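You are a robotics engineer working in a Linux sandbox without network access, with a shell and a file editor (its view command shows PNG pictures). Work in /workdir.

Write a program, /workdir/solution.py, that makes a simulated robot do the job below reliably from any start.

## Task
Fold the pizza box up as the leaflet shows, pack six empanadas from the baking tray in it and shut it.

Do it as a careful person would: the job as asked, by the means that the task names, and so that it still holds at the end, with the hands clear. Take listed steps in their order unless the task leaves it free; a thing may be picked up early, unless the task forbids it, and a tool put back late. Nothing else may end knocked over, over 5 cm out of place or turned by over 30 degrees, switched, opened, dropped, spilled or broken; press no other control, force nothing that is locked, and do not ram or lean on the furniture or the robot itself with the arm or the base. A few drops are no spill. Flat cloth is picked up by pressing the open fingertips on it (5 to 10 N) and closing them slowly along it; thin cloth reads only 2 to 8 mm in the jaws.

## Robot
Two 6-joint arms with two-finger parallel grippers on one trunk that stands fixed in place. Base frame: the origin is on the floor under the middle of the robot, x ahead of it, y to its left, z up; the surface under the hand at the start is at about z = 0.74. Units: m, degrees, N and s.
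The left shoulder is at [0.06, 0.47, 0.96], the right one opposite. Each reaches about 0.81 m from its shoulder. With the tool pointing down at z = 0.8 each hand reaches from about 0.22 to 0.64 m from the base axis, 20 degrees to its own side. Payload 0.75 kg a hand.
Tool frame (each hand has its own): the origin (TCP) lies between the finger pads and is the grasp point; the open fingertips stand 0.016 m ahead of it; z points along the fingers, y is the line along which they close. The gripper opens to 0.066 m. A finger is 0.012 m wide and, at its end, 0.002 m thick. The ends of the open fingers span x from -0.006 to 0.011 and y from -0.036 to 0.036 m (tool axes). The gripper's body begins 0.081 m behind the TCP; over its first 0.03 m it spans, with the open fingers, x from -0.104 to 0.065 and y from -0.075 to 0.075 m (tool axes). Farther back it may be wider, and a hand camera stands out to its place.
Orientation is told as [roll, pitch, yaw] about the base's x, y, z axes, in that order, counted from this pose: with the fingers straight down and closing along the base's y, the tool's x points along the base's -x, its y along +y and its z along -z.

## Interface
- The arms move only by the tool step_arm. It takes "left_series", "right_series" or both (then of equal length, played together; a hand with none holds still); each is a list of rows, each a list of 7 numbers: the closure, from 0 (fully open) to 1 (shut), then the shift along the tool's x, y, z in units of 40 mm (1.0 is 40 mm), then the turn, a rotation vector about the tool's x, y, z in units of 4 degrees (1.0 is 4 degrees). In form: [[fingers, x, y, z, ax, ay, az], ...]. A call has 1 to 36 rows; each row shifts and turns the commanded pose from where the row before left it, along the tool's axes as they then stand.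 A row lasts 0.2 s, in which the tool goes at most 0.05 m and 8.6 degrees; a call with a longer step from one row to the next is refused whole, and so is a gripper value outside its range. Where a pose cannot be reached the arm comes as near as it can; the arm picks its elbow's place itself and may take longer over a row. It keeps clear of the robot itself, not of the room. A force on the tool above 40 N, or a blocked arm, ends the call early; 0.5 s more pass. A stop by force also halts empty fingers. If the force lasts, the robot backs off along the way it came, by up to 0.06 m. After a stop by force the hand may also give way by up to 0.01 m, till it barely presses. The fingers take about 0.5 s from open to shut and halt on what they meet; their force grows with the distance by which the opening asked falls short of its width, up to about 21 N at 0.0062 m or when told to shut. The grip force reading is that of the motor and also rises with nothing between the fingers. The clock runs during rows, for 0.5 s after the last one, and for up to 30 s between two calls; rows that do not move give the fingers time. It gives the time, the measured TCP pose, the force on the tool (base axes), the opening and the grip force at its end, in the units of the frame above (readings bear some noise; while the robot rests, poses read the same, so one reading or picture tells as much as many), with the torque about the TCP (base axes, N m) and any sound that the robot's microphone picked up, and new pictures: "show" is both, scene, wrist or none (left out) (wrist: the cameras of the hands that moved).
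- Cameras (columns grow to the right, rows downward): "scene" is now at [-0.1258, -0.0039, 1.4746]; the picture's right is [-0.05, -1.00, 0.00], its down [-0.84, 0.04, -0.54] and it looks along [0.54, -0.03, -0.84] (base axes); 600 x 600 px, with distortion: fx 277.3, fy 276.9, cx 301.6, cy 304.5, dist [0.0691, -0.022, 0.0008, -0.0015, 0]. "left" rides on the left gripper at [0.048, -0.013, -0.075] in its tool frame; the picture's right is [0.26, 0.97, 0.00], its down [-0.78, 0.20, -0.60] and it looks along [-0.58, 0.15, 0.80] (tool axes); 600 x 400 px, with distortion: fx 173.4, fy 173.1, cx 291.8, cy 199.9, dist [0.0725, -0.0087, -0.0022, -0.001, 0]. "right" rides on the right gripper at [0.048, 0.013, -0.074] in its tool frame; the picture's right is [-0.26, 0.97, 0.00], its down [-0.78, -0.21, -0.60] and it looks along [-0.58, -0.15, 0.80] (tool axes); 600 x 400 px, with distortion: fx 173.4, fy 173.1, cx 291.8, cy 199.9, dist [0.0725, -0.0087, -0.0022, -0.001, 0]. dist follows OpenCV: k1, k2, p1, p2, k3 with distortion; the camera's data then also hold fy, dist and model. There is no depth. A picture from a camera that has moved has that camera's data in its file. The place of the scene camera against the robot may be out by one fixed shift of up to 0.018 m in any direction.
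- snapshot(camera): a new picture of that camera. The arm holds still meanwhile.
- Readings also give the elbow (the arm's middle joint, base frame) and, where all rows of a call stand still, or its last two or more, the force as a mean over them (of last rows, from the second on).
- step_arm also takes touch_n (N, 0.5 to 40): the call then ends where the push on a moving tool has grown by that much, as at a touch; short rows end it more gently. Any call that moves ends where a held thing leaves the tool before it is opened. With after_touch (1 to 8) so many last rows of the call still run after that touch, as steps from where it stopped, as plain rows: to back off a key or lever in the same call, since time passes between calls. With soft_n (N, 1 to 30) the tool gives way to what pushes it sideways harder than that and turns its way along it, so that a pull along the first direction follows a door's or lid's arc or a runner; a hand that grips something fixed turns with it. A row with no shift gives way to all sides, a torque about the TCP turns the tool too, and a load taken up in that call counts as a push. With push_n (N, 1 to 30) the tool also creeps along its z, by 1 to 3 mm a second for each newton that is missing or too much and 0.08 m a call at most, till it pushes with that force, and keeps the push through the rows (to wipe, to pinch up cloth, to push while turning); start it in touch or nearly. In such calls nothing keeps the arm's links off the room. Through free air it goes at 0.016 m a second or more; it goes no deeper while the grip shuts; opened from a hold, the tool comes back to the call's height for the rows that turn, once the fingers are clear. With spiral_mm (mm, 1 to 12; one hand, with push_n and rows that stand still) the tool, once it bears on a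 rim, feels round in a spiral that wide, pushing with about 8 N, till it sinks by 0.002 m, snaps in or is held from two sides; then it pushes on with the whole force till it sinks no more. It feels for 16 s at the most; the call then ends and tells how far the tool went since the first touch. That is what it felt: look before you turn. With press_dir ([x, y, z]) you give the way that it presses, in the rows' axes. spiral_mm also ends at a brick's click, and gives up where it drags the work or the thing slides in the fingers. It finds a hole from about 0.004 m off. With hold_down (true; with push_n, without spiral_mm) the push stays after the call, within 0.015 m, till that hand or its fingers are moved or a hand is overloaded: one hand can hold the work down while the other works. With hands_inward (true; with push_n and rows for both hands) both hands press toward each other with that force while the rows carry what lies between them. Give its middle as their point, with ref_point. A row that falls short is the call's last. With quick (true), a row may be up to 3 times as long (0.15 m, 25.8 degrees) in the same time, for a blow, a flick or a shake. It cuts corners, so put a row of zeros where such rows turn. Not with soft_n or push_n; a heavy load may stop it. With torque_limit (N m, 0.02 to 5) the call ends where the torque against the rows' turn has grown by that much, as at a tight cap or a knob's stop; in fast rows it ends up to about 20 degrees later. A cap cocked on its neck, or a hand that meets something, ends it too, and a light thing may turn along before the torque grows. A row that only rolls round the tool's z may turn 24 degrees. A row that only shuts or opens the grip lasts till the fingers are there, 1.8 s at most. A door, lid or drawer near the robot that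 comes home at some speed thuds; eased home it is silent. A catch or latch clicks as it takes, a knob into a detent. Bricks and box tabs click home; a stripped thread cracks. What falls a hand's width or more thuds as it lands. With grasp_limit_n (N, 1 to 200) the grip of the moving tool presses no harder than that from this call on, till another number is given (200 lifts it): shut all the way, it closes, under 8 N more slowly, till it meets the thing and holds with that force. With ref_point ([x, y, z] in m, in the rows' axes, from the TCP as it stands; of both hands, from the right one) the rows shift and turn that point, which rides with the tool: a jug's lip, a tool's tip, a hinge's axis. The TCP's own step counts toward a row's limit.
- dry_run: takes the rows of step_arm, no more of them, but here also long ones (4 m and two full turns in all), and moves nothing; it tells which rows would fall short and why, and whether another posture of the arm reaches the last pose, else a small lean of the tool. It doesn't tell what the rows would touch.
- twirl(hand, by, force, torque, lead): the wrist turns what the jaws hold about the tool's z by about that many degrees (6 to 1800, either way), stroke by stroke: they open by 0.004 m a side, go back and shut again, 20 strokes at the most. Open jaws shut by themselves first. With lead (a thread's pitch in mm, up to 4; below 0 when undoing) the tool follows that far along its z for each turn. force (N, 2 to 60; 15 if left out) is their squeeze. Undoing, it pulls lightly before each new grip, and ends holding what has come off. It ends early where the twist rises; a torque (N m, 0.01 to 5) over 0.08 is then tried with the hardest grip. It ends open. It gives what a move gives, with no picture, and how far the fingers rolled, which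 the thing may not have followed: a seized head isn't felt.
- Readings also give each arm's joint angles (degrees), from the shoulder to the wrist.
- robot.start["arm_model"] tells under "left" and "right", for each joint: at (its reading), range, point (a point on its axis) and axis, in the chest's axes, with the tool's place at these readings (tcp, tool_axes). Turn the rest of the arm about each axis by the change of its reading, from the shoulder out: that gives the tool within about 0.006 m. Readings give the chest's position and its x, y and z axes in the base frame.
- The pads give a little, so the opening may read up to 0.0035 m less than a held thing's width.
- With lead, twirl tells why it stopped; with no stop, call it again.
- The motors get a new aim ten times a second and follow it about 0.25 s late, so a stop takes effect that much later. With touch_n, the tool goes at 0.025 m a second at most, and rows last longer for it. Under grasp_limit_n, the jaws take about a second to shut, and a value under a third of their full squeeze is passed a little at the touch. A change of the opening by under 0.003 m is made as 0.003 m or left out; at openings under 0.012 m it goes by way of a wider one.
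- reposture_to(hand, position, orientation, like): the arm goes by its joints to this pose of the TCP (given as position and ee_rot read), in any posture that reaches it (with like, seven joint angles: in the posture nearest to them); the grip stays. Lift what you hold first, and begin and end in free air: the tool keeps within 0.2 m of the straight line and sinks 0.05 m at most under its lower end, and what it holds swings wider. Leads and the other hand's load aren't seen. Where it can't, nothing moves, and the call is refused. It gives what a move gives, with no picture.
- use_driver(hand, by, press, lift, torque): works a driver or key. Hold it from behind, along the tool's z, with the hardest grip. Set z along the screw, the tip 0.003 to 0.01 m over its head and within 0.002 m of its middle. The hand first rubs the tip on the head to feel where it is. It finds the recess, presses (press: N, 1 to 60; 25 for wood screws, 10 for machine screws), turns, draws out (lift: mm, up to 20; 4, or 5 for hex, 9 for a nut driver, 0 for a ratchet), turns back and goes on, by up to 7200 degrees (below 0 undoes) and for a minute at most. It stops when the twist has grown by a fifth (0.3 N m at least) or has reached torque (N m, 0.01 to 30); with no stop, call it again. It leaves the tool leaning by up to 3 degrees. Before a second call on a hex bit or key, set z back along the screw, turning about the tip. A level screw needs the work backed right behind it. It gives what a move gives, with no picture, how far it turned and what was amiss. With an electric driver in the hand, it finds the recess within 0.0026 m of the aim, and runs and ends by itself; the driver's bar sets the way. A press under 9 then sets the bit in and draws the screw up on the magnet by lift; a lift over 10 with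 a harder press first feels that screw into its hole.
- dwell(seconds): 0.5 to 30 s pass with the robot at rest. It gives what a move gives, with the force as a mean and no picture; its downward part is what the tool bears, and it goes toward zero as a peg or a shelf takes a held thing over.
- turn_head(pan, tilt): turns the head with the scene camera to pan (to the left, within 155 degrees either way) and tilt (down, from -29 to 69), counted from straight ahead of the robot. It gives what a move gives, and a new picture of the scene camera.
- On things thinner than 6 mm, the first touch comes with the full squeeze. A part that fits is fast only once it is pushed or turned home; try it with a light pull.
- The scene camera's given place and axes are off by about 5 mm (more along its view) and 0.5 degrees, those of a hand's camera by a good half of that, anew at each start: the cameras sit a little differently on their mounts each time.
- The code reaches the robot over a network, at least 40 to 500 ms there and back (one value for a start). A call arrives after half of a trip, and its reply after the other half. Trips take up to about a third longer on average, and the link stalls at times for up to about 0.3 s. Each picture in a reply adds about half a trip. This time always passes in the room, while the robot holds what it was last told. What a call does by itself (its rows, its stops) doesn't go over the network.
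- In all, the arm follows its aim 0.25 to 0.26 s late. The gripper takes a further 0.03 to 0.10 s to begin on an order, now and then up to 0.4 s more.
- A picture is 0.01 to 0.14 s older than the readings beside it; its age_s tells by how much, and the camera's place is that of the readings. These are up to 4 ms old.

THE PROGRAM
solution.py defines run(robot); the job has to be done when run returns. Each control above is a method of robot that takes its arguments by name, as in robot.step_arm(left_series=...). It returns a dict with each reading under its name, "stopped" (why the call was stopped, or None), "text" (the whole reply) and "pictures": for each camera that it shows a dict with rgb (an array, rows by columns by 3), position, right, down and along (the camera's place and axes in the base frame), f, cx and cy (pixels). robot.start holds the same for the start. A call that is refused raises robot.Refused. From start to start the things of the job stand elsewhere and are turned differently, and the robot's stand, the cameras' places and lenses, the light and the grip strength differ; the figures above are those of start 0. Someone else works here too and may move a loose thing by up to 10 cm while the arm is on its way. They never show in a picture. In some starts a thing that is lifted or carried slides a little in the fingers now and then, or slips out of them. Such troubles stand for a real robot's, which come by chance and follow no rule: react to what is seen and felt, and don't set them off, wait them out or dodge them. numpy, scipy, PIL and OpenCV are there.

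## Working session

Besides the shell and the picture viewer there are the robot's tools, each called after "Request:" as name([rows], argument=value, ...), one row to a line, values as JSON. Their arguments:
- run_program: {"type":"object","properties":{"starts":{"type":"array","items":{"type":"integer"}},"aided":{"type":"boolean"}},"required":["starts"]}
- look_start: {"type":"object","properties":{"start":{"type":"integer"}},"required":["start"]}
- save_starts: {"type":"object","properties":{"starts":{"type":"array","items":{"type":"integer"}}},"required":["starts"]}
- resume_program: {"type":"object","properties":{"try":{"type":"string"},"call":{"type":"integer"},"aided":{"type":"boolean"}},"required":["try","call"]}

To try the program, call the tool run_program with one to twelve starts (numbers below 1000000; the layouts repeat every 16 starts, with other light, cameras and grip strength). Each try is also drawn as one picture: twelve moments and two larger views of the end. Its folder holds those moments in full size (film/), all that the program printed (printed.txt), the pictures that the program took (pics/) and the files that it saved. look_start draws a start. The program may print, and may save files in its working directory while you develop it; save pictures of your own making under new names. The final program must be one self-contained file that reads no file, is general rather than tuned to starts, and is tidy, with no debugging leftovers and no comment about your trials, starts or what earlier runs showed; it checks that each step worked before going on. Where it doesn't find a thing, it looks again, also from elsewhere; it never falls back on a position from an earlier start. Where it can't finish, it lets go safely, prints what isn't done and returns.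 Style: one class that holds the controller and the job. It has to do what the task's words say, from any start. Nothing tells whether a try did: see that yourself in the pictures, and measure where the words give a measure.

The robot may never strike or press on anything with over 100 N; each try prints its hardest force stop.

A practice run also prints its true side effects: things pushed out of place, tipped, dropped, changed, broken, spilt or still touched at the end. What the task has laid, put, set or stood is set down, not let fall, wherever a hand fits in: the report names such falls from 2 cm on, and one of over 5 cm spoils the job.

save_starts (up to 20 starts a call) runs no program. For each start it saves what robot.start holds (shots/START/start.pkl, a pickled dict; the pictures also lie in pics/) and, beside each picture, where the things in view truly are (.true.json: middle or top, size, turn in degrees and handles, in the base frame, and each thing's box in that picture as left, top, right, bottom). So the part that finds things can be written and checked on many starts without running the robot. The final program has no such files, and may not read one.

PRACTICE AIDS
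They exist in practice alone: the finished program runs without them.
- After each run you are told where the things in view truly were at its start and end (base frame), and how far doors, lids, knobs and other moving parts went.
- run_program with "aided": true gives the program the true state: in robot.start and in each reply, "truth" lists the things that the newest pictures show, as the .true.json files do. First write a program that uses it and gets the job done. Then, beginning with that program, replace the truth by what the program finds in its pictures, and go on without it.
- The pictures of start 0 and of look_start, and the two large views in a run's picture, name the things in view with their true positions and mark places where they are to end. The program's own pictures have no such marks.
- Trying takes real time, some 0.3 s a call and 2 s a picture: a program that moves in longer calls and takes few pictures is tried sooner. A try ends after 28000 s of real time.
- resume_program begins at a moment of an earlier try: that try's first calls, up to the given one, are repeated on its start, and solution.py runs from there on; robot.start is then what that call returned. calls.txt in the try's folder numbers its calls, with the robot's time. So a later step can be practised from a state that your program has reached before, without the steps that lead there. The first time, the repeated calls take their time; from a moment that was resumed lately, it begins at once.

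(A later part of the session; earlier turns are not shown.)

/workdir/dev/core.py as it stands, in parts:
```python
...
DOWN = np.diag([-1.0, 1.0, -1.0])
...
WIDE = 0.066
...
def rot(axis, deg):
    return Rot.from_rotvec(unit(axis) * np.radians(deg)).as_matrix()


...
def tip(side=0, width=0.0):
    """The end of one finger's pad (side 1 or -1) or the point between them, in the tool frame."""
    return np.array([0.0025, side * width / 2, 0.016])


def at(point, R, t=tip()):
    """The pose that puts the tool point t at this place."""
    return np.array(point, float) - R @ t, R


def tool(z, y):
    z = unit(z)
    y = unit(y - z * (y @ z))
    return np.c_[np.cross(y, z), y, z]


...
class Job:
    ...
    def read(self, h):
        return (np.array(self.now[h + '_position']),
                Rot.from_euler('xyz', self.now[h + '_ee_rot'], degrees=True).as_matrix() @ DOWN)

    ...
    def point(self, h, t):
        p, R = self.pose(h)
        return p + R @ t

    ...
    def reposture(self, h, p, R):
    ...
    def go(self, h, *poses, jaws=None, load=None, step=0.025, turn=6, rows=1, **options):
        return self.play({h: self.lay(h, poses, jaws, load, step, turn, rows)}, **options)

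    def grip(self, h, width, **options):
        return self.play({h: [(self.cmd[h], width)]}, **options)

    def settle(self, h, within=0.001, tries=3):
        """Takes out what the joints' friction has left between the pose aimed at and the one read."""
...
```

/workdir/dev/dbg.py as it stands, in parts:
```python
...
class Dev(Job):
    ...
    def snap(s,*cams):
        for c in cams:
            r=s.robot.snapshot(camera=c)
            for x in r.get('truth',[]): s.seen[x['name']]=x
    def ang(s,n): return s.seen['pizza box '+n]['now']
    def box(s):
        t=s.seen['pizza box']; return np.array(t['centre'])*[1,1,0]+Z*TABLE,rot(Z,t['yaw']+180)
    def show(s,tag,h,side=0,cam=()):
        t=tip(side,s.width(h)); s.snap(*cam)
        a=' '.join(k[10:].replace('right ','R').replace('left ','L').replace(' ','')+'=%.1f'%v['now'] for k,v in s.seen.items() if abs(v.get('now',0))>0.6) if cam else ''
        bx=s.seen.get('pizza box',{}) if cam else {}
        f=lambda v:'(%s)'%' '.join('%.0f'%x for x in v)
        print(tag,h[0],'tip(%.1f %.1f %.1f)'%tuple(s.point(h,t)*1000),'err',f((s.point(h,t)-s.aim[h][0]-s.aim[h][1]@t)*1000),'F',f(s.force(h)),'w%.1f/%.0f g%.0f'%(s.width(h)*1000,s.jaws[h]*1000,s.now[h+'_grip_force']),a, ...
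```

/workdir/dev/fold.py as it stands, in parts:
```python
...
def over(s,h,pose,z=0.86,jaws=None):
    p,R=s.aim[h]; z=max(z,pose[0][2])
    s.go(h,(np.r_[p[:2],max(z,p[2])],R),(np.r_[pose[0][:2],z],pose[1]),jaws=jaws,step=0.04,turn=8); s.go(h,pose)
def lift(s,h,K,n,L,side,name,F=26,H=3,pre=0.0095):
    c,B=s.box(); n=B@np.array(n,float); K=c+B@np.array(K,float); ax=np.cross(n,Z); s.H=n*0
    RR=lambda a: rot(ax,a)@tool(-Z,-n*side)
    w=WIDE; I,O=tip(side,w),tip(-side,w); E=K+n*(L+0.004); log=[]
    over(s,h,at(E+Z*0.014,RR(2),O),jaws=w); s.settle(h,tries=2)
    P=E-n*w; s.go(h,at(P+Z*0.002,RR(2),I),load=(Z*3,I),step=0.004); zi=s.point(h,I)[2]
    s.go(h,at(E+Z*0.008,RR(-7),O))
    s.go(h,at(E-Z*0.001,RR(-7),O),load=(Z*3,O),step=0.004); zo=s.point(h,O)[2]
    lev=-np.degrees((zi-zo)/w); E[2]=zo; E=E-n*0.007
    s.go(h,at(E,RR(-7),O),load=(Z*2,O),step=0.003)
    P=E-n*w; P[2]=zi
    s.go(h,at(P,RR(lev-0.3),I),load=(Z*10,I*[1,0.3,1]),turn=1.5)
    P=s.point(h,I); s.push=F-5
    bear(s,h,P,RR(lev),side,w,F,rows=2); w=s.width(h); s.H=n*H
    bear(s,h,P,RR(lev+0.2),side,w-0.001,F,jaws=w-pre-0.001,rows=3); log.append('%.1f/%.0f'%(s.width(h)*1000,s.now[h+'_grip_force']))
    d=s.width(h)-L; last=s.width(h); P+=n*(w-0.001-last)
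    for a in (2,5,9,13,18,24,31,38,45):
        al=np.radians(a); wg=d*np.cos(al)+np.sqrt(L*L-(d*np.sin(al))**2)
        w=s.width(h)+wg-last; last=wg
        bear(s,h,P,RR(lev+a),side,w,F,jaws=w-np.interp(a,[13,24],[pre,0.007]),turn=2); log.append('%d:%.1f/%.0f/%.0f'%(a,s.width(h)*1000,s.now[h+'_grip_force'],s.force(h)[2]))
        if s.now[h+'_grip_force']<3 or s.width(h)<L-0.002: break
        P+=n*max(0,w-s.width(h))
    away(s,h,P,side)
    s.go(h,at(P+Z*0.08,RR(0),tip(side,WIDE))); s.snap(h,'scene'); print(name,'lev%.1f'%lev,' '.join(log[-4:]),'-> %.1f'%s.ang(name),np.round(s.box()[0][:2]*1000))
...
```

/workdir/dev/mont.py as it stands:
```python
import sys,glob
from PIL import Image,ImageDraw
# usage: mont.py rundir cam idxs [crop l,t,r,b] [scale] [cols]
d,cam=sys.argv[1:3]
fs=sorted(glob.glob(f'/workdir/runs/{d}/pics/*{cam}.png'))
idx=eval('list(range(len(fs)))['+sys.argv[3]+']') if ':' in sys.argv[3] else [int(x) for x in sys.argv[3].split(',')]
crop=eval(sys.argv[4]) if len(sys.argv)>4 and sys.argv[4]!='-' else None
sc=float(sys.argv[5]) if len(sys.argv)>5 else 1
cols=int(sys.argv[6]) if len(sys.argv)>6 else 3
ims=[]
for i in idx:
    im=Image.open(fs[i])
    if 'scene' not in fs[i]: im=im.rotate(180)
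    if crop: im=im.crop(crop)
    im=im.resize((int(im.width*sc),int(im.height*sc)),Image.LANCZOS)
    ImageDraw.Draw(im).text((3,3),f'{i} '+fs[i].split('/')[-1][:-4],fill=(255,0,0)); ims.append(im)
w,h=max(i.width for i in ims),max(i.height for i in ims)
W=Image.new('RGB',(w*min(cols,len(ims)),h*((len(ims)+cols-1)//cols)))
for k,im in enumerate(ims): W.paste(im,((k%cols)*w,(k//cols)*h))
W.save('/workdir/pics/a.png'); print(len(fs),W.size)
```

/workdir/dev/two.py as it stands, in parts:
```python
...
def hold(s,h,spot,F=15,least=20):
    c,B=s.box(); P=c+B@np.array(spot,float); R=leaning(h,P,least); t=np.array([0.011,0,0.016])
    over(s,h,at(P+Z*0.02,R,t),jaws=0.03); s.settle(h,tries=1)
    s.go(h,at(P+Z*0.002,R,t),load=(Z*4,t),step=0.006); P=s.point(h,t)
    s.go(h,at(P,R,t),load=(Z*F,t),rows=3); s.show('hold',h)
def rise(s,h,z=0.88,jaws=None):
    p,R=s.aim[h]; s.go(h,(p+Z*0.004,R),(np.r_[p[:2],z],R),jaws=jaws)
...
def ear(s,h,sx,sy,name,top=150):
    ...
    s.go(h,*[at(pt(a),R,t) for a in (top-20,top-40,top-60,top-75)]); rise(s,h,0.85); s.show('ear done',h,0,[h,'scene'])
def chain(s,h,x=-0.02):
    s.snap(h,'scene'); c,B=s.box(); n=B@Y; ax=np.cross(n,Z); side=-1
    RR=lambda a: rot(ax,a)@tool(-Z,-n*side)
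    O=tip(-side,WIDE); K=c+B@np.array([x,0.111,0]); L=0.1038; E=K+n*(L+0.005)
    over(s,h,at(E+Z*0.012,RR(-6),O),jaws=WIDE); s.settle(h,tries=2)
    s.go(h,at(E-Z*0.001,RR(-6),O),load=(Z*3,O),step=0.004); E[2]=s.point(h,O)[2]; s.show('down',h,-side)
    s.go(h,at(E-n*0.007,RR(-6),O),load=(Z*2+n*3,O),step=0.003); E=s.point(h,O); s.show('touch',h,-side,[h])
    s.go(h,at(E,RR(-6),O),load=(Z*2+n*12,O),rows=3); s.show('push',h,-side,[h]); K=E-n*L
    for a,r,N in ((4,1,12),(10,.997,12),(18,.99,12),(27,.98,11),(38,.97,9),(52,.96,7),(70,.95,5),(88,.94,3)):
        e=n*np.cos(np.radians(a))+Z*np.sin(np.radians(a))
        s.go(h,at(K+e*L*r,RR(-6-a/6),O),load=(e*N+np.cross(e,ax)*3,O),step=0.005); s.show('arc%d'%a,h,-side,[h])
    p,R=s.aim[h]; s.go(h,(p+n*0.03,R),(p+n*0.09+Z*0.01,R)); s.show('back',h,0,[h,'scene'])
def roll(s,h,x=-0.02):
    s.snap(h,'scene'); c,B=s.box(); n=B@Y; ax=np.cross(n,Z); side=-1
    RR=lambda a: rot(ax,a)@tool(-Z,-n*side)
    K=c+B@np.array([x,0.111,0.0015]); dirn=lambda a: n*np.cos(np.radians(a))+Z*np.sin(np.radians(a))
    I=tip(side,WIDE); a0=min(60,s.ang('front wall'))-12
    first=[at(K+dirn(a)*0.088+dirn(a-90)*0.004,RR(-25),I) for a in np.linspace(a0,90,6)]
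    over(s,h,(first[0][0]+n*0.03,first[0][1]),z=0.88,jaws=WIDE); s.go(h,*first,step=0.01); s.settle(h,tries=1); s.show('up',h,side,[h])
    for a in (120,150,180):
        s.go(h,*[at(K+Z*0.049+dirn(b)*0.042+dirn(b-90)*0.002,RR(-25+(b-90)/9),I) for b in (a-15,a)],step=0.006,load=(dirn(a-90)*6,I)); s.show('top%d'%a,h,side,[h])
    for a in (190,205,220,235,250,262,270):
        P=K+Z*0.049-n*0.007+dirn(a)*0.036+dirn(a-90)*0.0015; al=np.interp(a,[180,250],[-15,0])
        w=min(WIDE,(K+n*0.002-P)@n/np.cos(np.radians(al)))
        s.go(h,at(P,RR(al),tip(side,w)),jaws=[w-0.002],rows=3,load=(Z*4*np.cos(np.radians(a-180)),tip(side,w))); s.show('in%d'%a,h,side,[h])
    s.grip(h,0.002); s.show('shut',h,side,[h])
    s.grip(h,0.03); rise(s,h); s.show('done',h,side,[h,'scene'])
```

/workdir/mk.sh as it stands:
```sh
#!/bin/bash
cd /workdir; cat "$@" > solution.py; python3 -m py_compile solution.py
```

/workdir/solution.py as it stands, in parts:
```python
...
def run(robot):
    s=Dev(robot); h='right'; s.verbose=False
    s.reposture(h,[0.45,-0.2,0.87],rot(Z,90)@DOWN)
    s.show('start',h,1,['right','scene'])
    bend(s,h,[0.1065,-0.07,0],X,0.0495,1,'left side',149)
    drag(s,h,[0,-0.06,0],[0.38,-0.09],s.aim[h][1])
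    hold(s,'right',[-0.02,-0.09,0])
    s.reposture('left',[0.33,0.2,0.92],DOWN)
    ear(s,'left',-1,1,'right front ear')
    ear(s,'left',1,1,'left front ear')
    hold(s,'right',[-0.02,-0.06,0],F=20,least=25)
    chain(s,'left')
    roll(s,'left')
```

View /workdir/runs/038_start0/film.png

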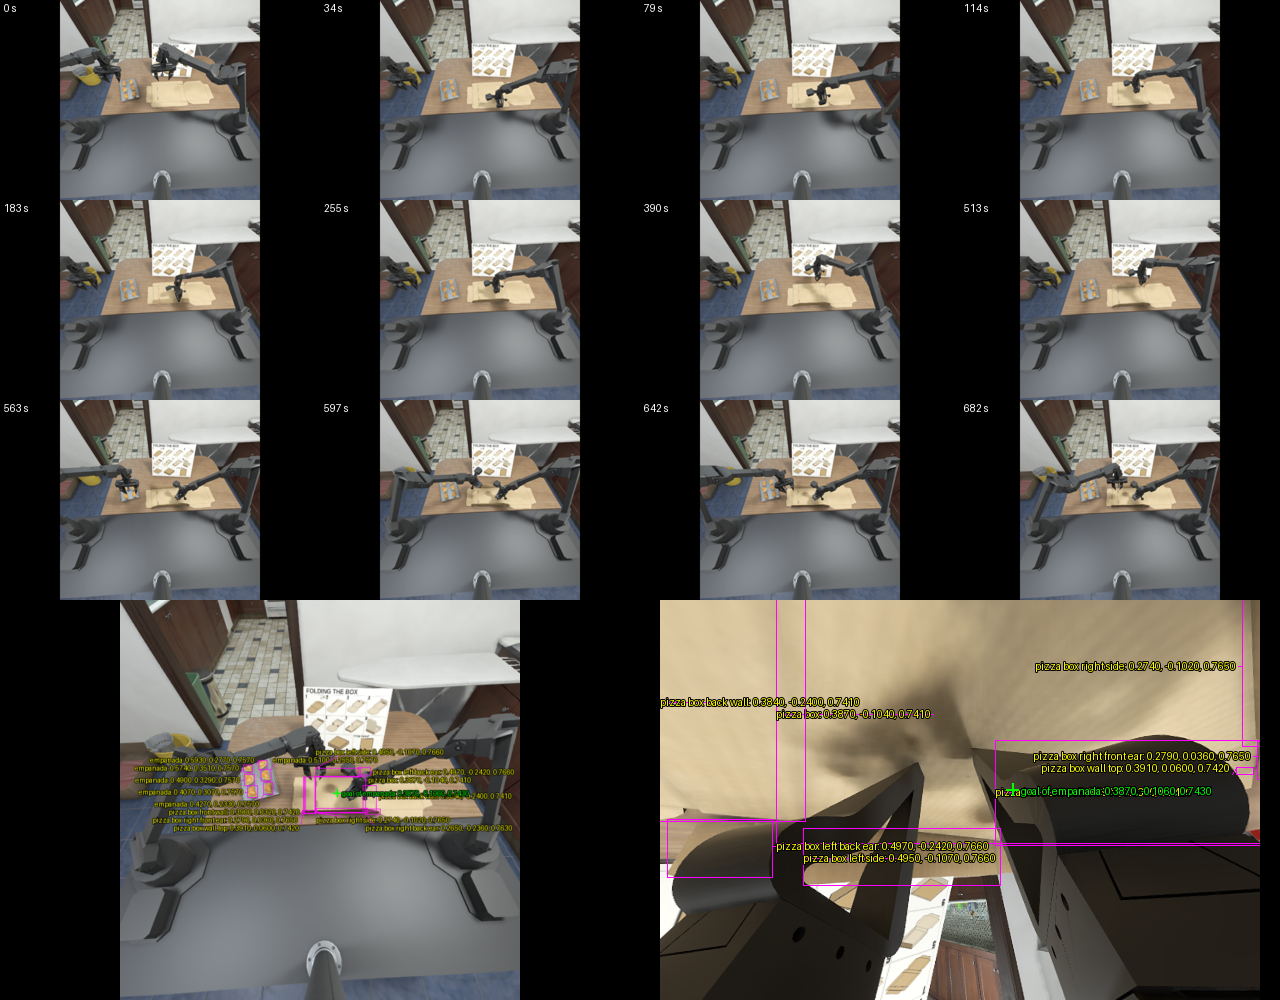

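```bash
cd /workdir && sed -n 1,45p runs/038_start0/calls.txt | tail -0; grep -n "" runs/038_start0/calls.txt | sed -n 405,425p | tr '\n' ';'; python3 - <<'E'
s=open('/workdir/dev/two.py').read()
s+='''def clamp(s,h,sx,y=-0.085):
    s.snap(h,'scene'); c,B=s.box(); P=c+B@np.array([sx*0.1065,y,0.018]); R=tool(-Z,-B@X); t=tip()
    over(s,h,at(P+Z*0.045,R),jaws=0.04); s.settle(h,tries=2); s.go(h,at(P,R)); s.settle(h,tries=1)
    s.grip(h,0); s.go(h,at(P,R),load=(Z*8,t),rows=2); s.show('clamp',h,0,[h])
def unclamp(s,h):
    s.go(h,s.aim[h],rows=2); s.grip(h,0.03); rise(s,h,0.86)
'''
open('/workdir/dev/two.py','w').write(s)
d=open('/workdir/dev/dbg.py').read()
d=d.replace("for k,v in s.seen.items() if abs(v.get('now',0))>0.6) if cam else ''","for k,v in s.seen.items() if abs(v.get('now',0)-s.shown.get(k,0))>0.9) if cam else ''\n        if cam: s.shown.update({k:v['now'] for k,v in s.seen.items() if abs(v.get('now',0)-s.shown.get(k,0))>0.9})")
d=d.replace("    seen={}\n","    seen={}; shown={}\n")
open('/workdir/dev/dbg.py','w').write(d)
E
cat > dev/t.py <<'E'
def run(robot):
    s=Dev(robot); h='right'; s.verbose=False
    s.reposture(h,[0.38,-0.2,0.87],rot(Z,90)@DOWN)
    s.reposture('left',[0.33,0.2,0.92],DOWN)
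    s.show('start',h,1,['right','scene'])
    clamp(s,'right',-1)
    ear(s,'left',-1,1,'right front ear')
    unclamp(s,'right'); clamp(s,'right',1)
    ear(s,'left',1,1,'left front ear')
    unclamp(s,'right'); s.show('ears',h,1,['right','left','scene'])
    hold(s,'right',[-0.02,-0.06,0],F=17,least=25)
    chain(s,'left')
    if s.ang('front wall')>20: roll(s,'left')
E
./mk.sh dev/core.py dev/dbg.py dev/fold.py dev/two.py dev/t.py
```

```text
405:405 542.6 s snapshot;406:406 543.2 s snapshot;407:407 545.2 s step_arm;408:408 546.9 s step_arm;409:409 548.4 s step_arm;410:410 550.0 s step_arm;411:411 551.9 s step_arm;412:412 552.4 s snapshot;413:413 553.0 s snapshot;414:414 555.7 s step_arm;415:415 557.4 s step_arm;416:416 558.9 s step_arm;417:417 560.4 s step_arm;418:418 562.3 s reposture_to;419:419 562.8 s snapshot;420:420 563.4 s snapshot;421:421 566.5 s step_arm;422:422 568.0 s step_arm;423:423 569.1 s step_arm;424:424 573.4 s step_arm;425:425 574.5 s step_arm;
```

Request:
resume_program(try="038_start0", call=411, aided=true)

```text
start 0: the program ran to its end; ended at 669 s after 92 calls; force stops 0; side effects: pizza box is still touched; picture: runs/039_start0/film.png
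truly, at the start (base frame, m): pizza box middle [0.43, -0.1, 0.741], turned -180.0 degrees; empanada middle [0.49, 0.329, 0.757], turned -161.0 degrees; pizza box inside top [0.43, -0.102, 0.743], turned -180.0 degrees; empanada middle [0.427, 0.233, 0.757], turned 10.0 degrees; empanada middle [0.407, 0.307, 0.757], turned 21.0 degrees; empanada middle [0.51, 0.255, 0.757], turned 18.0 degrees; empanada middle [0.593, 0.277, 0.757], turned -168.0 degrees; empanada middle [0.574, 0.351, 0.757], turned 8.0 degrees; pizza box right side middle [0.299, -0.1, 0.741], turned to 0.0 degrees (shut 90.0, open 0.0); baking tray middle [0.5, 0.292, 0.746], turned -75.0 degrees; pizza box right front ear middle [0.299, 0.037, 0.741], turned to -0.0 degrees (shut 90.0, open 0.0); pizza box front wall middle [0.43, 0.036, 0.741], turned to -0.0 degrees (shut 90.0, open 0.0); pizza box wall top middle [0.43, 0.064, 0.741], turned to 0.0 degrees (shut 90.0, open 0.0); pizza box inner wall middle [0.43, 0.091, 0.741], turned to 0.0 degrees (shut 90.0, open 0.0); pizza box right back ear middle [0.299, -0.236, 0.741], turned to 0.0 degrees (shut 90.0, open 0.0); pizza box back wall middle [0.43, -0.237, 0.741], turned to -0.0 degrees (shut 90.0, open 0.0)
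truly, at the end (base frame, m): pizza box middle [0.382, -0.098, 0.741], turned -179.0 degrees; empanada middle [0.49, 0.329, 0.757], turned -161.0 degrees; pizza box inside top [0.382, -0.1, 0.743], turned -179.0 degrees; empanada middle [0.427, 0.233, 0.757], turned 10.0 degrees; empanada middle [0.407, 0.307, 0.757], turned 21.0 degrees; empanada middle [0.51, 0.255, 0.757], turned 18.0 degrees; empanada middle [0.593, 0.277, 0.757], turned -168.0 degrees; empanada middle [0.574, 0.351, 0.757], turned 8.0 degrees; pizza box back wall middle [0.386, -0.235, 0.741], turned to 0.1 degrees (shut 90.0, open 0.0); pizza box right side middle [0.275, -0.101, 0.766], turned to 88.1 degrees (shut 90.0, open 0.0); pizza box right back ear middle [0.273, -0.236, 0.766], turned to -12.9 degrees (shut 90.0, open 0.0); pizza box inner wall middle [0.377, 0.093, 0.742], turned to 0.2 degrees (shut 90.0, open 0.0); pizza box wall top middle [0.378, 0.066, 0.742], turned to 0.2 degrees (shut 90.0, open 0.0); pizza box left side middle [0.491, -0.096, 0.766], turned to 86.3 degrees (shut 90.0, open 0.0); pizza box right front ear middle [0.301, 0.011, 0.767], turned to 83.7 degrees (shut 90.0, open 0.0); pizza box front wall middle [0.379, 0.038, 0.742], turned to 0.1 degrees (shut 90.0, open 0.0)
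truly, parts that move: pizza box right side turns from 90 (shut) to 0 (open) degrees: 0 at the start, 0 to 89.8 on the way, 88.1 at the end; pizza box right front ear turns from 90 (shut) to 0 (open) degrees: -0 at the start, -12.7 to 153.4 on the way, 83.7 at the end; pizza box front wall turns from 90 (shut) to 0 (open) degrees: -0 at the start, -0 to 7.6 on the way, 0.1 at the end; pizza box wall top turns from 90 (shut) to 0 (open) degrees: 0 at the start, 0 to 6.5 on the way, 0.2 at the end; pizza box inner wall turns from 90 (shut) to 0 (open) degrees: 0 at the start, 0 to 5.9 on the way, 0.2 at the end; pizza box right back ear turns from 90 (shut) to 0 (open) degrees: 0 at the start, -13.1 to 0 on the way, -12.9 at the end; pizza box back wall turns from 90 (shut) to 0 (open) degrees: -0 at the start, -0.5 to 0.1 on the way, 0.1 at the end; pizza box left side turns from 90 (shut) to 0 (open) degrees: 78.6 at the start, 78.6 to 147.1 on the way, 86.3 at the end
start r tip(362.2 -204.1 842.3) err (-1 -1 -0) F (8 6 -3) w29.6/30 g0 Rbackear=-13.0 Lbackear=-11.0 Rside=87.2 Lside=84.8 (381 -98) -178.0 
clamp r tip(278.5 -185.8 756.7) err (1 1 -1) F (-0 -3 11) w2.0/0 g21 Rside=89.3 Rfrontear=-12.7 (381 -98) -178.0 
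ear l tip(303.2 -19.8 769.9) err (3 1 1) F (-4 13 3) w0.0/0 g15 Rfrontear=153.4 Lfrontear=-11.0 (383 -99) -179.0 
ear done l tip(302.0 24.3 832.9) err (-1 -1 -1) F (0 -1 -5) w0.0/0 g15 Rfrontear=83.8 (383 -99) -179.0 
clamp r tip(490.7 -181.7 758.1) err (-0 -1 0) F (2 1 8) w2.0/0 g21 Rside=88.2 Lside=89.5 (381 -99) -179.0 
ear l tip(462.6 -22.8 770.7) err (-2 -2 -0) F (-6 5 2) w0.0/0 g15 Lfrontear=152.1 (380 -99) -179.0 
ear done l tip(459.1 22.9 833.4) err (-1 -2 -1) F (-1 -0 -4) w0.0/0 g15 Lfrontear=83.8 (380 -99) -179.0 
ears r tip(474.2 -181.6 842.5) err (-2 -0 -2) F (0 -1 -5) w30.0/30 g0 Lside=86.4 (380 -99) -179.0 
hold r tip(369.4 -157.3 746.6) err (1 0 0) F (1 5 14) w30.0/30 g0 
down l tip(358.2 123.6 740.8) err (-1 0 2) F (-2 4 7) w66.0/66 g0 
touch l tip(357.0 116.3 741.5) err (-2 -0 1) F (-6 10 4) w66.0/66 g0  (383 -97) -179.0 
push l tip(357.4 115.8 741.6) err (0 -0 0) F (10 -1 -1) w66.0/66 g0  (383 -97) -179.0 
arc4 l tip(356.3 113.7 756.4) err (-1 -2 8) F (10 -2 -4) w66.0/66 g0 innerwall=3.6 walltop=4.0 frontwall=4.7 (382 -98) -179.0 
arc10 l tip(356.5 111.2 765.2) err (-1 -3 6) F (7 -2 -5) w66.0/66 g0 innerwall=5.9 walltop=6.5 frontwall=7.6 (382 -98) -179.0 
arc18 l tip(349.6 99.4 779.5) err (-7 -11 6) F (4 -5 -5) w66.0/66 g0 innerwall=0.2 walltop=0.2 frontwall=0.1 (382 -98) -179.0 
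arc27 l tip(352.6 89.7 794.5) err (-5 -13 7) F (0 -1 -5) w66.0/66 g0  (382 -98) -179.0 
arc38 l tip(345.6 78.7 805.8) err (-12 -13 2) F (2 -0 -5) w66.0/66 g0  (382 -98) -179.0 
arc52 l tip(347.5 64.1 821.9) err (-10 -10 2) F (-0 1 -5) w66.0/66 g0  (382 -98) -179.0 
arc70 l tip(350.0 40.2 835.2) err (-8 -6 1) F (-8 10 1) w66.0/66 g0  (382 -98) -179.0 
arc88 l tip(351.6 12.4 839.6) err (-7 -4 1) F (-7 10 1) w66.0/66 g0  (382 -98) -179.0 
back l tip(357.7 73.4 863.0) err (-0 -2 2) F (7 -9 -2) w66.0/66 g0  (382 -98) -179.0
```

```bash
cd /workdir && ls runs/039_start0/pics/*left.png | tail -14 | xargs -n1 basename | tr '\n' ' '; python3 dev/mont.py 039_start0 left -11,-10,-9,-8,-7,-2 "(100,60,500,360)" 1.1 3
```

```text
512_left.png 518_left.png 525_left.png 533_left.png 535_left.png 537_left.png 539_left.png 541_left.png 543_left.png 545_left.png 547_left.png 549_left.png 551_left.png 554_left.png 19 (1320, 660)
```

View /workdir/pics/a.png

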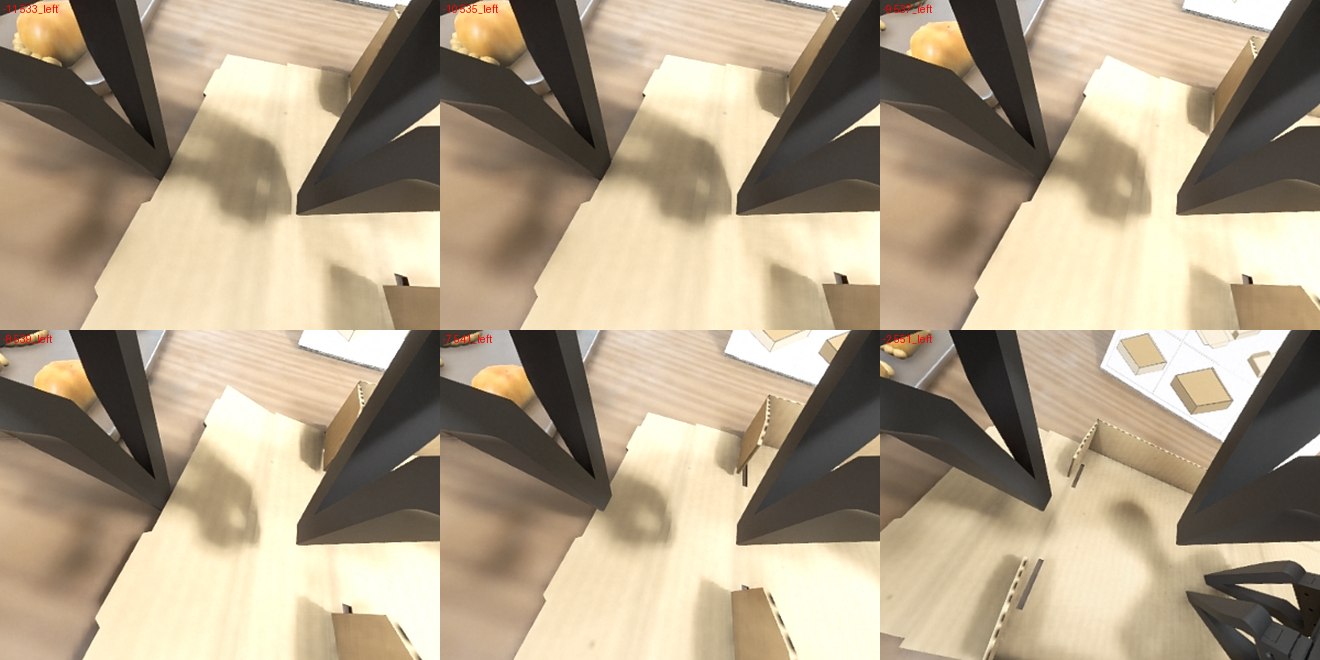

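```bash
cd /workdir && grep -n "" runs/039_start0/calls.txt | sed -n 455,475p | cut -d: -f2 | tr '\n' ';'; python3 - <<'E'
s=open('/workdir/dev/two.py').read()
a=s.index('def chain'); b=s.index('def roll')
s=s[:a]+'''def chain(s,h,x=-0.02):
    s.snap(h,'scene'); c,B=s.box(); n=B@Y; ax=np.cross(n,Z); side=-1
    RR=lambda a: rot(ax,a)@tool(-Z,-n*side)
    O=tip(-side,WIDE); K=c+B@np.array([x,0.111,0.0015]); E=K+n*0.112
    dirn=lambda a: n*np.cos(np.radians(a))+Z*np.sin(np.radians(a))
    over(s,h,at(E+Z*0.012,RR(-40),O),jaws=WIDE); s.settle(h,tries=2)
    s.go(h,at(E-Z*0.001,RR(-40),O),load=(Z*2,O),step=0.004); E[2]=s.point(h,O)[2]; s.show('down',h,-side)
    s.go(h,at(E-n*0.020,RR(-40),O),load=(Z*2,O),step=0.003); s.show('under',h,-side,[h])
    for a in (8,18,30,45,60,75,90):
        s.go(h,*[at(K+dirn(b)*0.086+dirn(b-90)*0.002,RR(-40+b/6),O) for b in (a-5,a)],load=(dirn(a-90)*2,O),step=0.006); s.show('arc%d'%a,h,-side,[h])
    p,R=s.aim[h]; s.go(h,(p+n*0.03,R),(p+n*0.07+Z*0.02,R)); s.show('back',h,0,[h,'scene'])
'''+s[b:]
open('/workdir/dev/two.py','w').write(s)
s=open('/workdir/dev/fold.py').read()
s=s.replace("def lift(s,h,K,n,L,side,name,F=26,H=3,pre=0.0095):","def lift(s,h,K,n,L,side,name,F=26,H=3,pre=0.0095,amax=45):").replace("        al=np.radians(a); wg=d*np.cos(al)+np.sqrt(L*L","        if a>amax: break\n        al=np.radians(a); wg=d*np.cos(al)+np.sqrt(L*L")
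open('/workdir/dev/fold.py','w').write(s)
E
cat > dev/t.py <<'E'
def run(robot):
    s=Dev(robot); h='left'; s.verbose=False
    s.reposture('right',[0.38,-0.3,0.9],DOWN)
    s.reposture('left',[0.33,0.1,0.9],DOWN)
    s.show('start',h,1,['left','scene'])
    for k in range(3):
        lift(s,h,[-0.06,0.1635,0],Y,0.0513+0.0036,-1,'wall top',amax=31); s.show('lifted',h,1,[h])
        if s.ang('wall top')+s.ang('inner wall')>8: break
    p,R=s.aim[h]; s.go(h,(p+Y*0.06+Z*0.03,R))
    hold(s,'right',[-0.02,-0.03,0],F=15,least=30)
    chain(s,'left')
    if s.ang('front wall')>20: roll(s,'left')
E
./mk.sh dev/core.py dev/dbg.py dev/fold.py dev/two.py dev/t.py
```

```text
455 607.3 s step_arm;456 611.6 s step_arm;457 612.8 s step_arm;458 613.2 s snapshot;459 615.2 s step_arm;460 616.9 s step_arm;461 617.3 s snapshot;462 617.9 s snapshot;463 619.5 s step_arm;464 620.8 s step_arm;465 622.6 s step_arm;466 623.0 s snapshot;467 623.6 s snapshot;468 624.3 s snapshot;469 627.0 s step_arm;470 628.7 s step_arm;471 629.9 s step_arm;472 631.4 s step_arm;473 632.9 s step_arm;474 633.3 s snapshot;475 634.0 s snapshot;
```

```bash
cd /workdir; ls; ls runs | tail -5; cat mk.sh; wc -l dev/*.py; cat dev/core.py
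```

```text
__pycache__
dev
mk.sh
pics
runs
shots
solution.py
start0
truthlist.py
035_start0
036_start0
037_start0
038_start0
039_start0
#!/bin/bash
cd /workdir; cat "$@" > solution.py; python3 -m py_compile solution.py
  121 dev/base0.py
  131 dev/base1.py
   28 dev/bundle.py
  221 dev/core.py
   29 dev/dbg.py
   32 dev/exp1.py
   19 dev/fitk.py
   30 dev/fitsag.py
    7 dev/fitsag2.py
   15 dev/fitsag3.py
   86 dev/fold.py
   34 dev/geo.py
   50 dev/kin.py
   20 dev/mont.py
   27 dev/mosaic.py
   67 dev/pnp.py
   12 dev/t.py
   73 dev/t_old1.py
   55 dev/two.py
 1057 total
import re
import cv2
import numpy as np
from scipy.spatial.transform import Rotation as Rot

X, Y, Z = np.eye(3)
DOWN = np.diag([-1.0, 1.0, -1.0])
SIDE = {'left': -1, 'right': 1}
UPPER = np.array([0.06, 0.0, 0.3])
FORE, HAND = 0.3, 0.1996
FLANGE = np.array([[0, 0, 1], [0, 1, 0], [-1, 0, 0.0]])
GIVE = np.radians([0.5, 0.27, 0.22, 0.5, 0.42, 2.0])
PLAY = np.radians([0.24, 0.2, 0.34, 0.16, 0.15, 0.2])
WIDE = 0.066
TABLE = 0.74
CARD = 0.003


def unit(v):
    v = np.array(v, float)
    return v / np.linalg.norm(v)


def rot(axis, deg):
    return Rot.from_rotvec(unit(axis) * np.radians(deg)).as_matrix()


def spin(k, a):
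    c, s = np.cos(a), np.sin(a)
    M = np.eye(3)
    i, j = (k + 1) % 3, (k + 2) % 3
    M[i, i] = M[j, j] = c
    M[j, i], M[i, j] = s, -s
    return M


def shoulder(h):
    return np.array([0.06, -0.47 * SIDE[h], 0.96])


def frames(h, q):
    S = shoulder(h)
    A = spin(2, q[0])
    B = A @ spin(1, q[1])
    C = B @ spin(1, q[2])
    D = C @ spin(0, q[3])
    F = D @ spin(1, q[4])
    E = S + B @ UPPER
    W = E + C[:, 0] * FORE
    axes = np.array([A[:, 2], A[:, 1], B[:, 1], C[:, 0], D[:, 1], F[:, 0]])
    return W + F[:, 0] * HAND, F @ spin(0, q[5]) @ FLANGE, np.array([S, S, E, W, W, W]), axes


def fk(h, q):
    return frames(h, q)[:2]


def ik(h, p, R):
    d = p - R[:, 2] * HAND - shoulder(h)
    r, far, a = np.hypot(d[0], d[1]), np.linalg.norm(d), np.linalg.norm(UPPER)
    if far > a + FORE - 1e-4:
        return None
    rise = np.arctan2(d[2], r) + np.arccos((a * a + far * far - FORE ** 2) / (2 * a * far))
    q0, q1 = np.arctan2(d[1], d[0]), np.arctan2(UPPER[2], UPPER[0]) - rise
    q2 = -np.arctan2(d[2] - a * np.sin(rise), r - a * np.cos(rise)) - q1
    M = (spin(2, q0) @ spin(1, q1 + q2)).T @ R @ FLANGE.T
    return np.array([q0, q1, q2, np.arctan2(M[1, 0], -M[2, 0]), np.arccos(np.clip(M[0, 0], -1, 1)),
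                     np.arctan2(M[0, 1], M[0, 2])])


def yielding(h, q, load=None):
    """How far the joints give way under the arm's weight and a load (force, tool point)."""
    P, R, pts, axes = frames(h, q)
    lever = lambda at, force: (np.cross(at - pts, force) * axes).sum(1)
    w, p = lever(pts[3], -Z), lever(P, -Z)
    give = np.radians([0, 2.1 * w[1] + 0.5 * p[1], 0.5 * w[2] + 0.6 * p[2], 2 * p[3], 0.1 + 1.5 * p[4], 0])
    return give if load is None else give + GIVE * lever(P + R @ load[1], load[0])


def between(a, b, step, turn, n=1):
    rv = Rot.from_matrix(a[1].T @ b[1]).as_rotvec()
    n = int(np.ceil(max(n, np.linalg.norm(b[0] - a[0]) / step, np.degrees(np.linalg.norm(rv)) / turn) - 1e-6))
    return [(a[0] + (b[0] - a[0]) * t, a[1] @ Rot.from_rotvec(rv * t).as_matrix()) for t in np.arange(1, n + 1) / n]


def tip(side=0, width=0.0):
    """The end of one finger's pad (side 1 or -1) or the point between them, in the tool frame."""
    return np.array([0.0025, side * width / 2, 0.016])


def at(point, R, t=tip()):
    """The pose that puts the tool point t at this place."""
    return np.array(point, float) - R @ t, R


def tool(z, y):
    z = unit(z)
    y = unit(y - z * (y @ z))
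    return np.c_[np.cross(y, z), y, z]


class GiveUp(Exception):
    pass


class Job:
    def __init__(self, robot):
        self.robot, self.now = robot, robot.start
        self.off = {h: np.zeros(6) for h in SIDE}
        self.jaws = {h: self.now[h + '_opening'] for h in SIDE}
        self.cmd = {h: self.read(h) for h in SIDE}
        self.aim, self.way, self.bias, self.load = {}, {}, {}, {}
        for h in SIDE:
            self.resync(h)

    # ---- arms
    def read(self, h):
        return (np.array(self.now[h + '_position']),
                Rot.from_euler('xyz', self.now[h + '_ee_rot'], degrees=True).as_matrix() @ DOWN)

    def joints(self, h):
        a, s = np.radians(self.now[h + '_joint angles']), SIDE[h]
        q = ik(h, *self.read(h))
        if q is None:
            q = np.array([s * a[0], a[1], a[3] - np.pi / 2, s * a[4], a[5], s * a[6]])
        return q + self.off[h]

    def pose(self, h):
        return fk(h, self.joints(h))

    def point(self, h, t):
        p, R = self.pose(h)
        return p + R @ t

    def width(self, h):
        return self.now[h + '_opening']

    def force(self, h):
        return np.array(self.now[h + '_wrist_force'])

    def resync(self, h):
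        q = self.joints(h)
        give, asked = yielding(h, q), ik(h, *self.cmd[h])
        self.aim[h], self.bias[h], self.load[h] = fk(h, q), np.zeros(6), (np.zeros(3), tip())
        self.way[h] = np.zeros(6) if asked is None else np.clip(
            (asked + self.off[h] + give - q) / (PLAY + 0.4 * abs(give)), -1, 1)

    def reposture(self, h, p, R):
        q, s = ik(h, np.array(p, float), R) - self.off[h], SIDE[h]
        p, R = fk(h, q)
        like = np.degrees([s * q[0], q[1], 0, q[2] + np.pi / 2, s * q[3], q[4], s * q[5]])
        self.now = self.robot.reposture_to(hand=h, position=p.tolist(), like=like.tolist(),
                                           orientation=Rot.from_matrix(R @ DOWN).as_euler('xyz', degrees=True).tolist())
        self.cmd[h] = p, R
        self.resync(h)

    def lay(self, h, poses, jaws=None, load=None, step=0.025, turn=6, rows=1):
        """Commanded poses and openings that bring the soft arm through the poses, bearing the load at the last."""
        path, last = [], self.aim[h]
        jaws = np.broadcast_to(self.jaws[h] if jaws is None else jaws, len(poses))
        ramp, width = np.ndim(jaws.base) > 0, self.jaws[h]
        for pose, w in zip(poses, jaws):
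            part = between(last, pose, step, turn, rows)
            path += zip(part, np.linspace(width if ramp else w, w, len(part) + 1)[1:])
            last, width = pose, w
        load, old = load or (np.zeros(3), self.load[h][1]), self.load[h]
        plan, q0, cmd = [], ik(h, *self.aim[h]), self.cmd[h]
        for i, (pose, w) in enumerate(path):
            q, f = ik(h, *pose), (i + 1) / len(path)
            if q is None:
                raise GiveUp('a place is out of reach')
            self.way[h], q0 = np.clip(self.way[h] + (q - q0) / np.radians(0.25), -1, 1), q
            give = yielding(h, q, (old[0] + (load[0] - old[0]) * f, old[1] + (load[1] - old[1]) * f))
            nxt = fk(h, q - self.off[h] - give + (PLAY + 0.4 * abs(give)) * self.way[h] + self.bias[h])
            plan += [(c, w) for c in between(cmd, nxt, 0.048, 8.4)]
            cmd = nxt
        self.aim[h], self.load[h] = last, load
        return plan

    def play(self, plans, **options):
        n = max(map(len, plans.values()))
        for i in range(0, n, 36):
            series, past = {}, {}
            for h, plan in plans.items():
                (p, R), rows = self.cmd[h], []
                past[h] = [(self.cmd[h], self.jaws[h])] + (plan + [plan[-1]] * n)[i:min(n, i + 36)]
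                for (p2, R2), w in past[h][1:]:
                    turn = np.degrees(Rot.from_matrix(R.T @ R2).as_rotvec())
                    rows.append(np.r_[np.clip(1 - w / WIDE, 0, 1), R.T @ (p2 - p) / 0.04, turn / 4].tolist())
                    p, R = p2, R2
                series[h + '_series'], (self.cmd[h], self.jaws[h]) = rows, past[h][-1]
            self.now = self.robot.step_arm(**series, **options)
            why = self.now['stopped']
            if why:
                row = re.search(r'row (\d+)', why)
                for h in plans:
                    k = min(int(row[1]), len(past[h]) - 1) if row else 1
                    (a, _), (b, R) = past[h][k - 1][0], past[h][k][0]
                    along = (self.read(h)[0] - a) @ (b - a) / max((b - a) @ (b - a), 1e-12)
                    self.cmd[h] = self.read(h) if 'measured one' in why or not row else (a + (b - a) * along, R)
                    self.jaws[h] = past[h][k][1]
                    self.resync(h)
                return False
        return True

    def go(self, h, *poses, jaws=None, load=None, step=0.025, turn=6, rows=1, **options):
        return self.play({h: self.lay(h, poses, jaws, load, step, turn, rows)}, **options)

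    def grip(self, h, width, **options):
        return self.play({h: [(self.cmd[h], width)]}, **options)

    def settle(self, h, within=0.001, tries=3):
        """Takes out what the joints' friction has left between the pose aimed at and the one read."""
        for _ in range(tries):
            if np.linalg.norm(self.aim[h][0] - self.pose(h)[0]) < within:
                return
            error = ik(h, *self.aim[h]) - self.joints(h)
            large = abs(error) > np.radians([0.08, 0.08, 0.1, 0.2, 0.2, 0.4])
            self.bias[h] += np.where(large, 0.8 * error, 0)
            self.way[h] = np.where(large, np.sign(error), self.way[h])
            self.go(h, self.aim[h], load=self.load[h])
```

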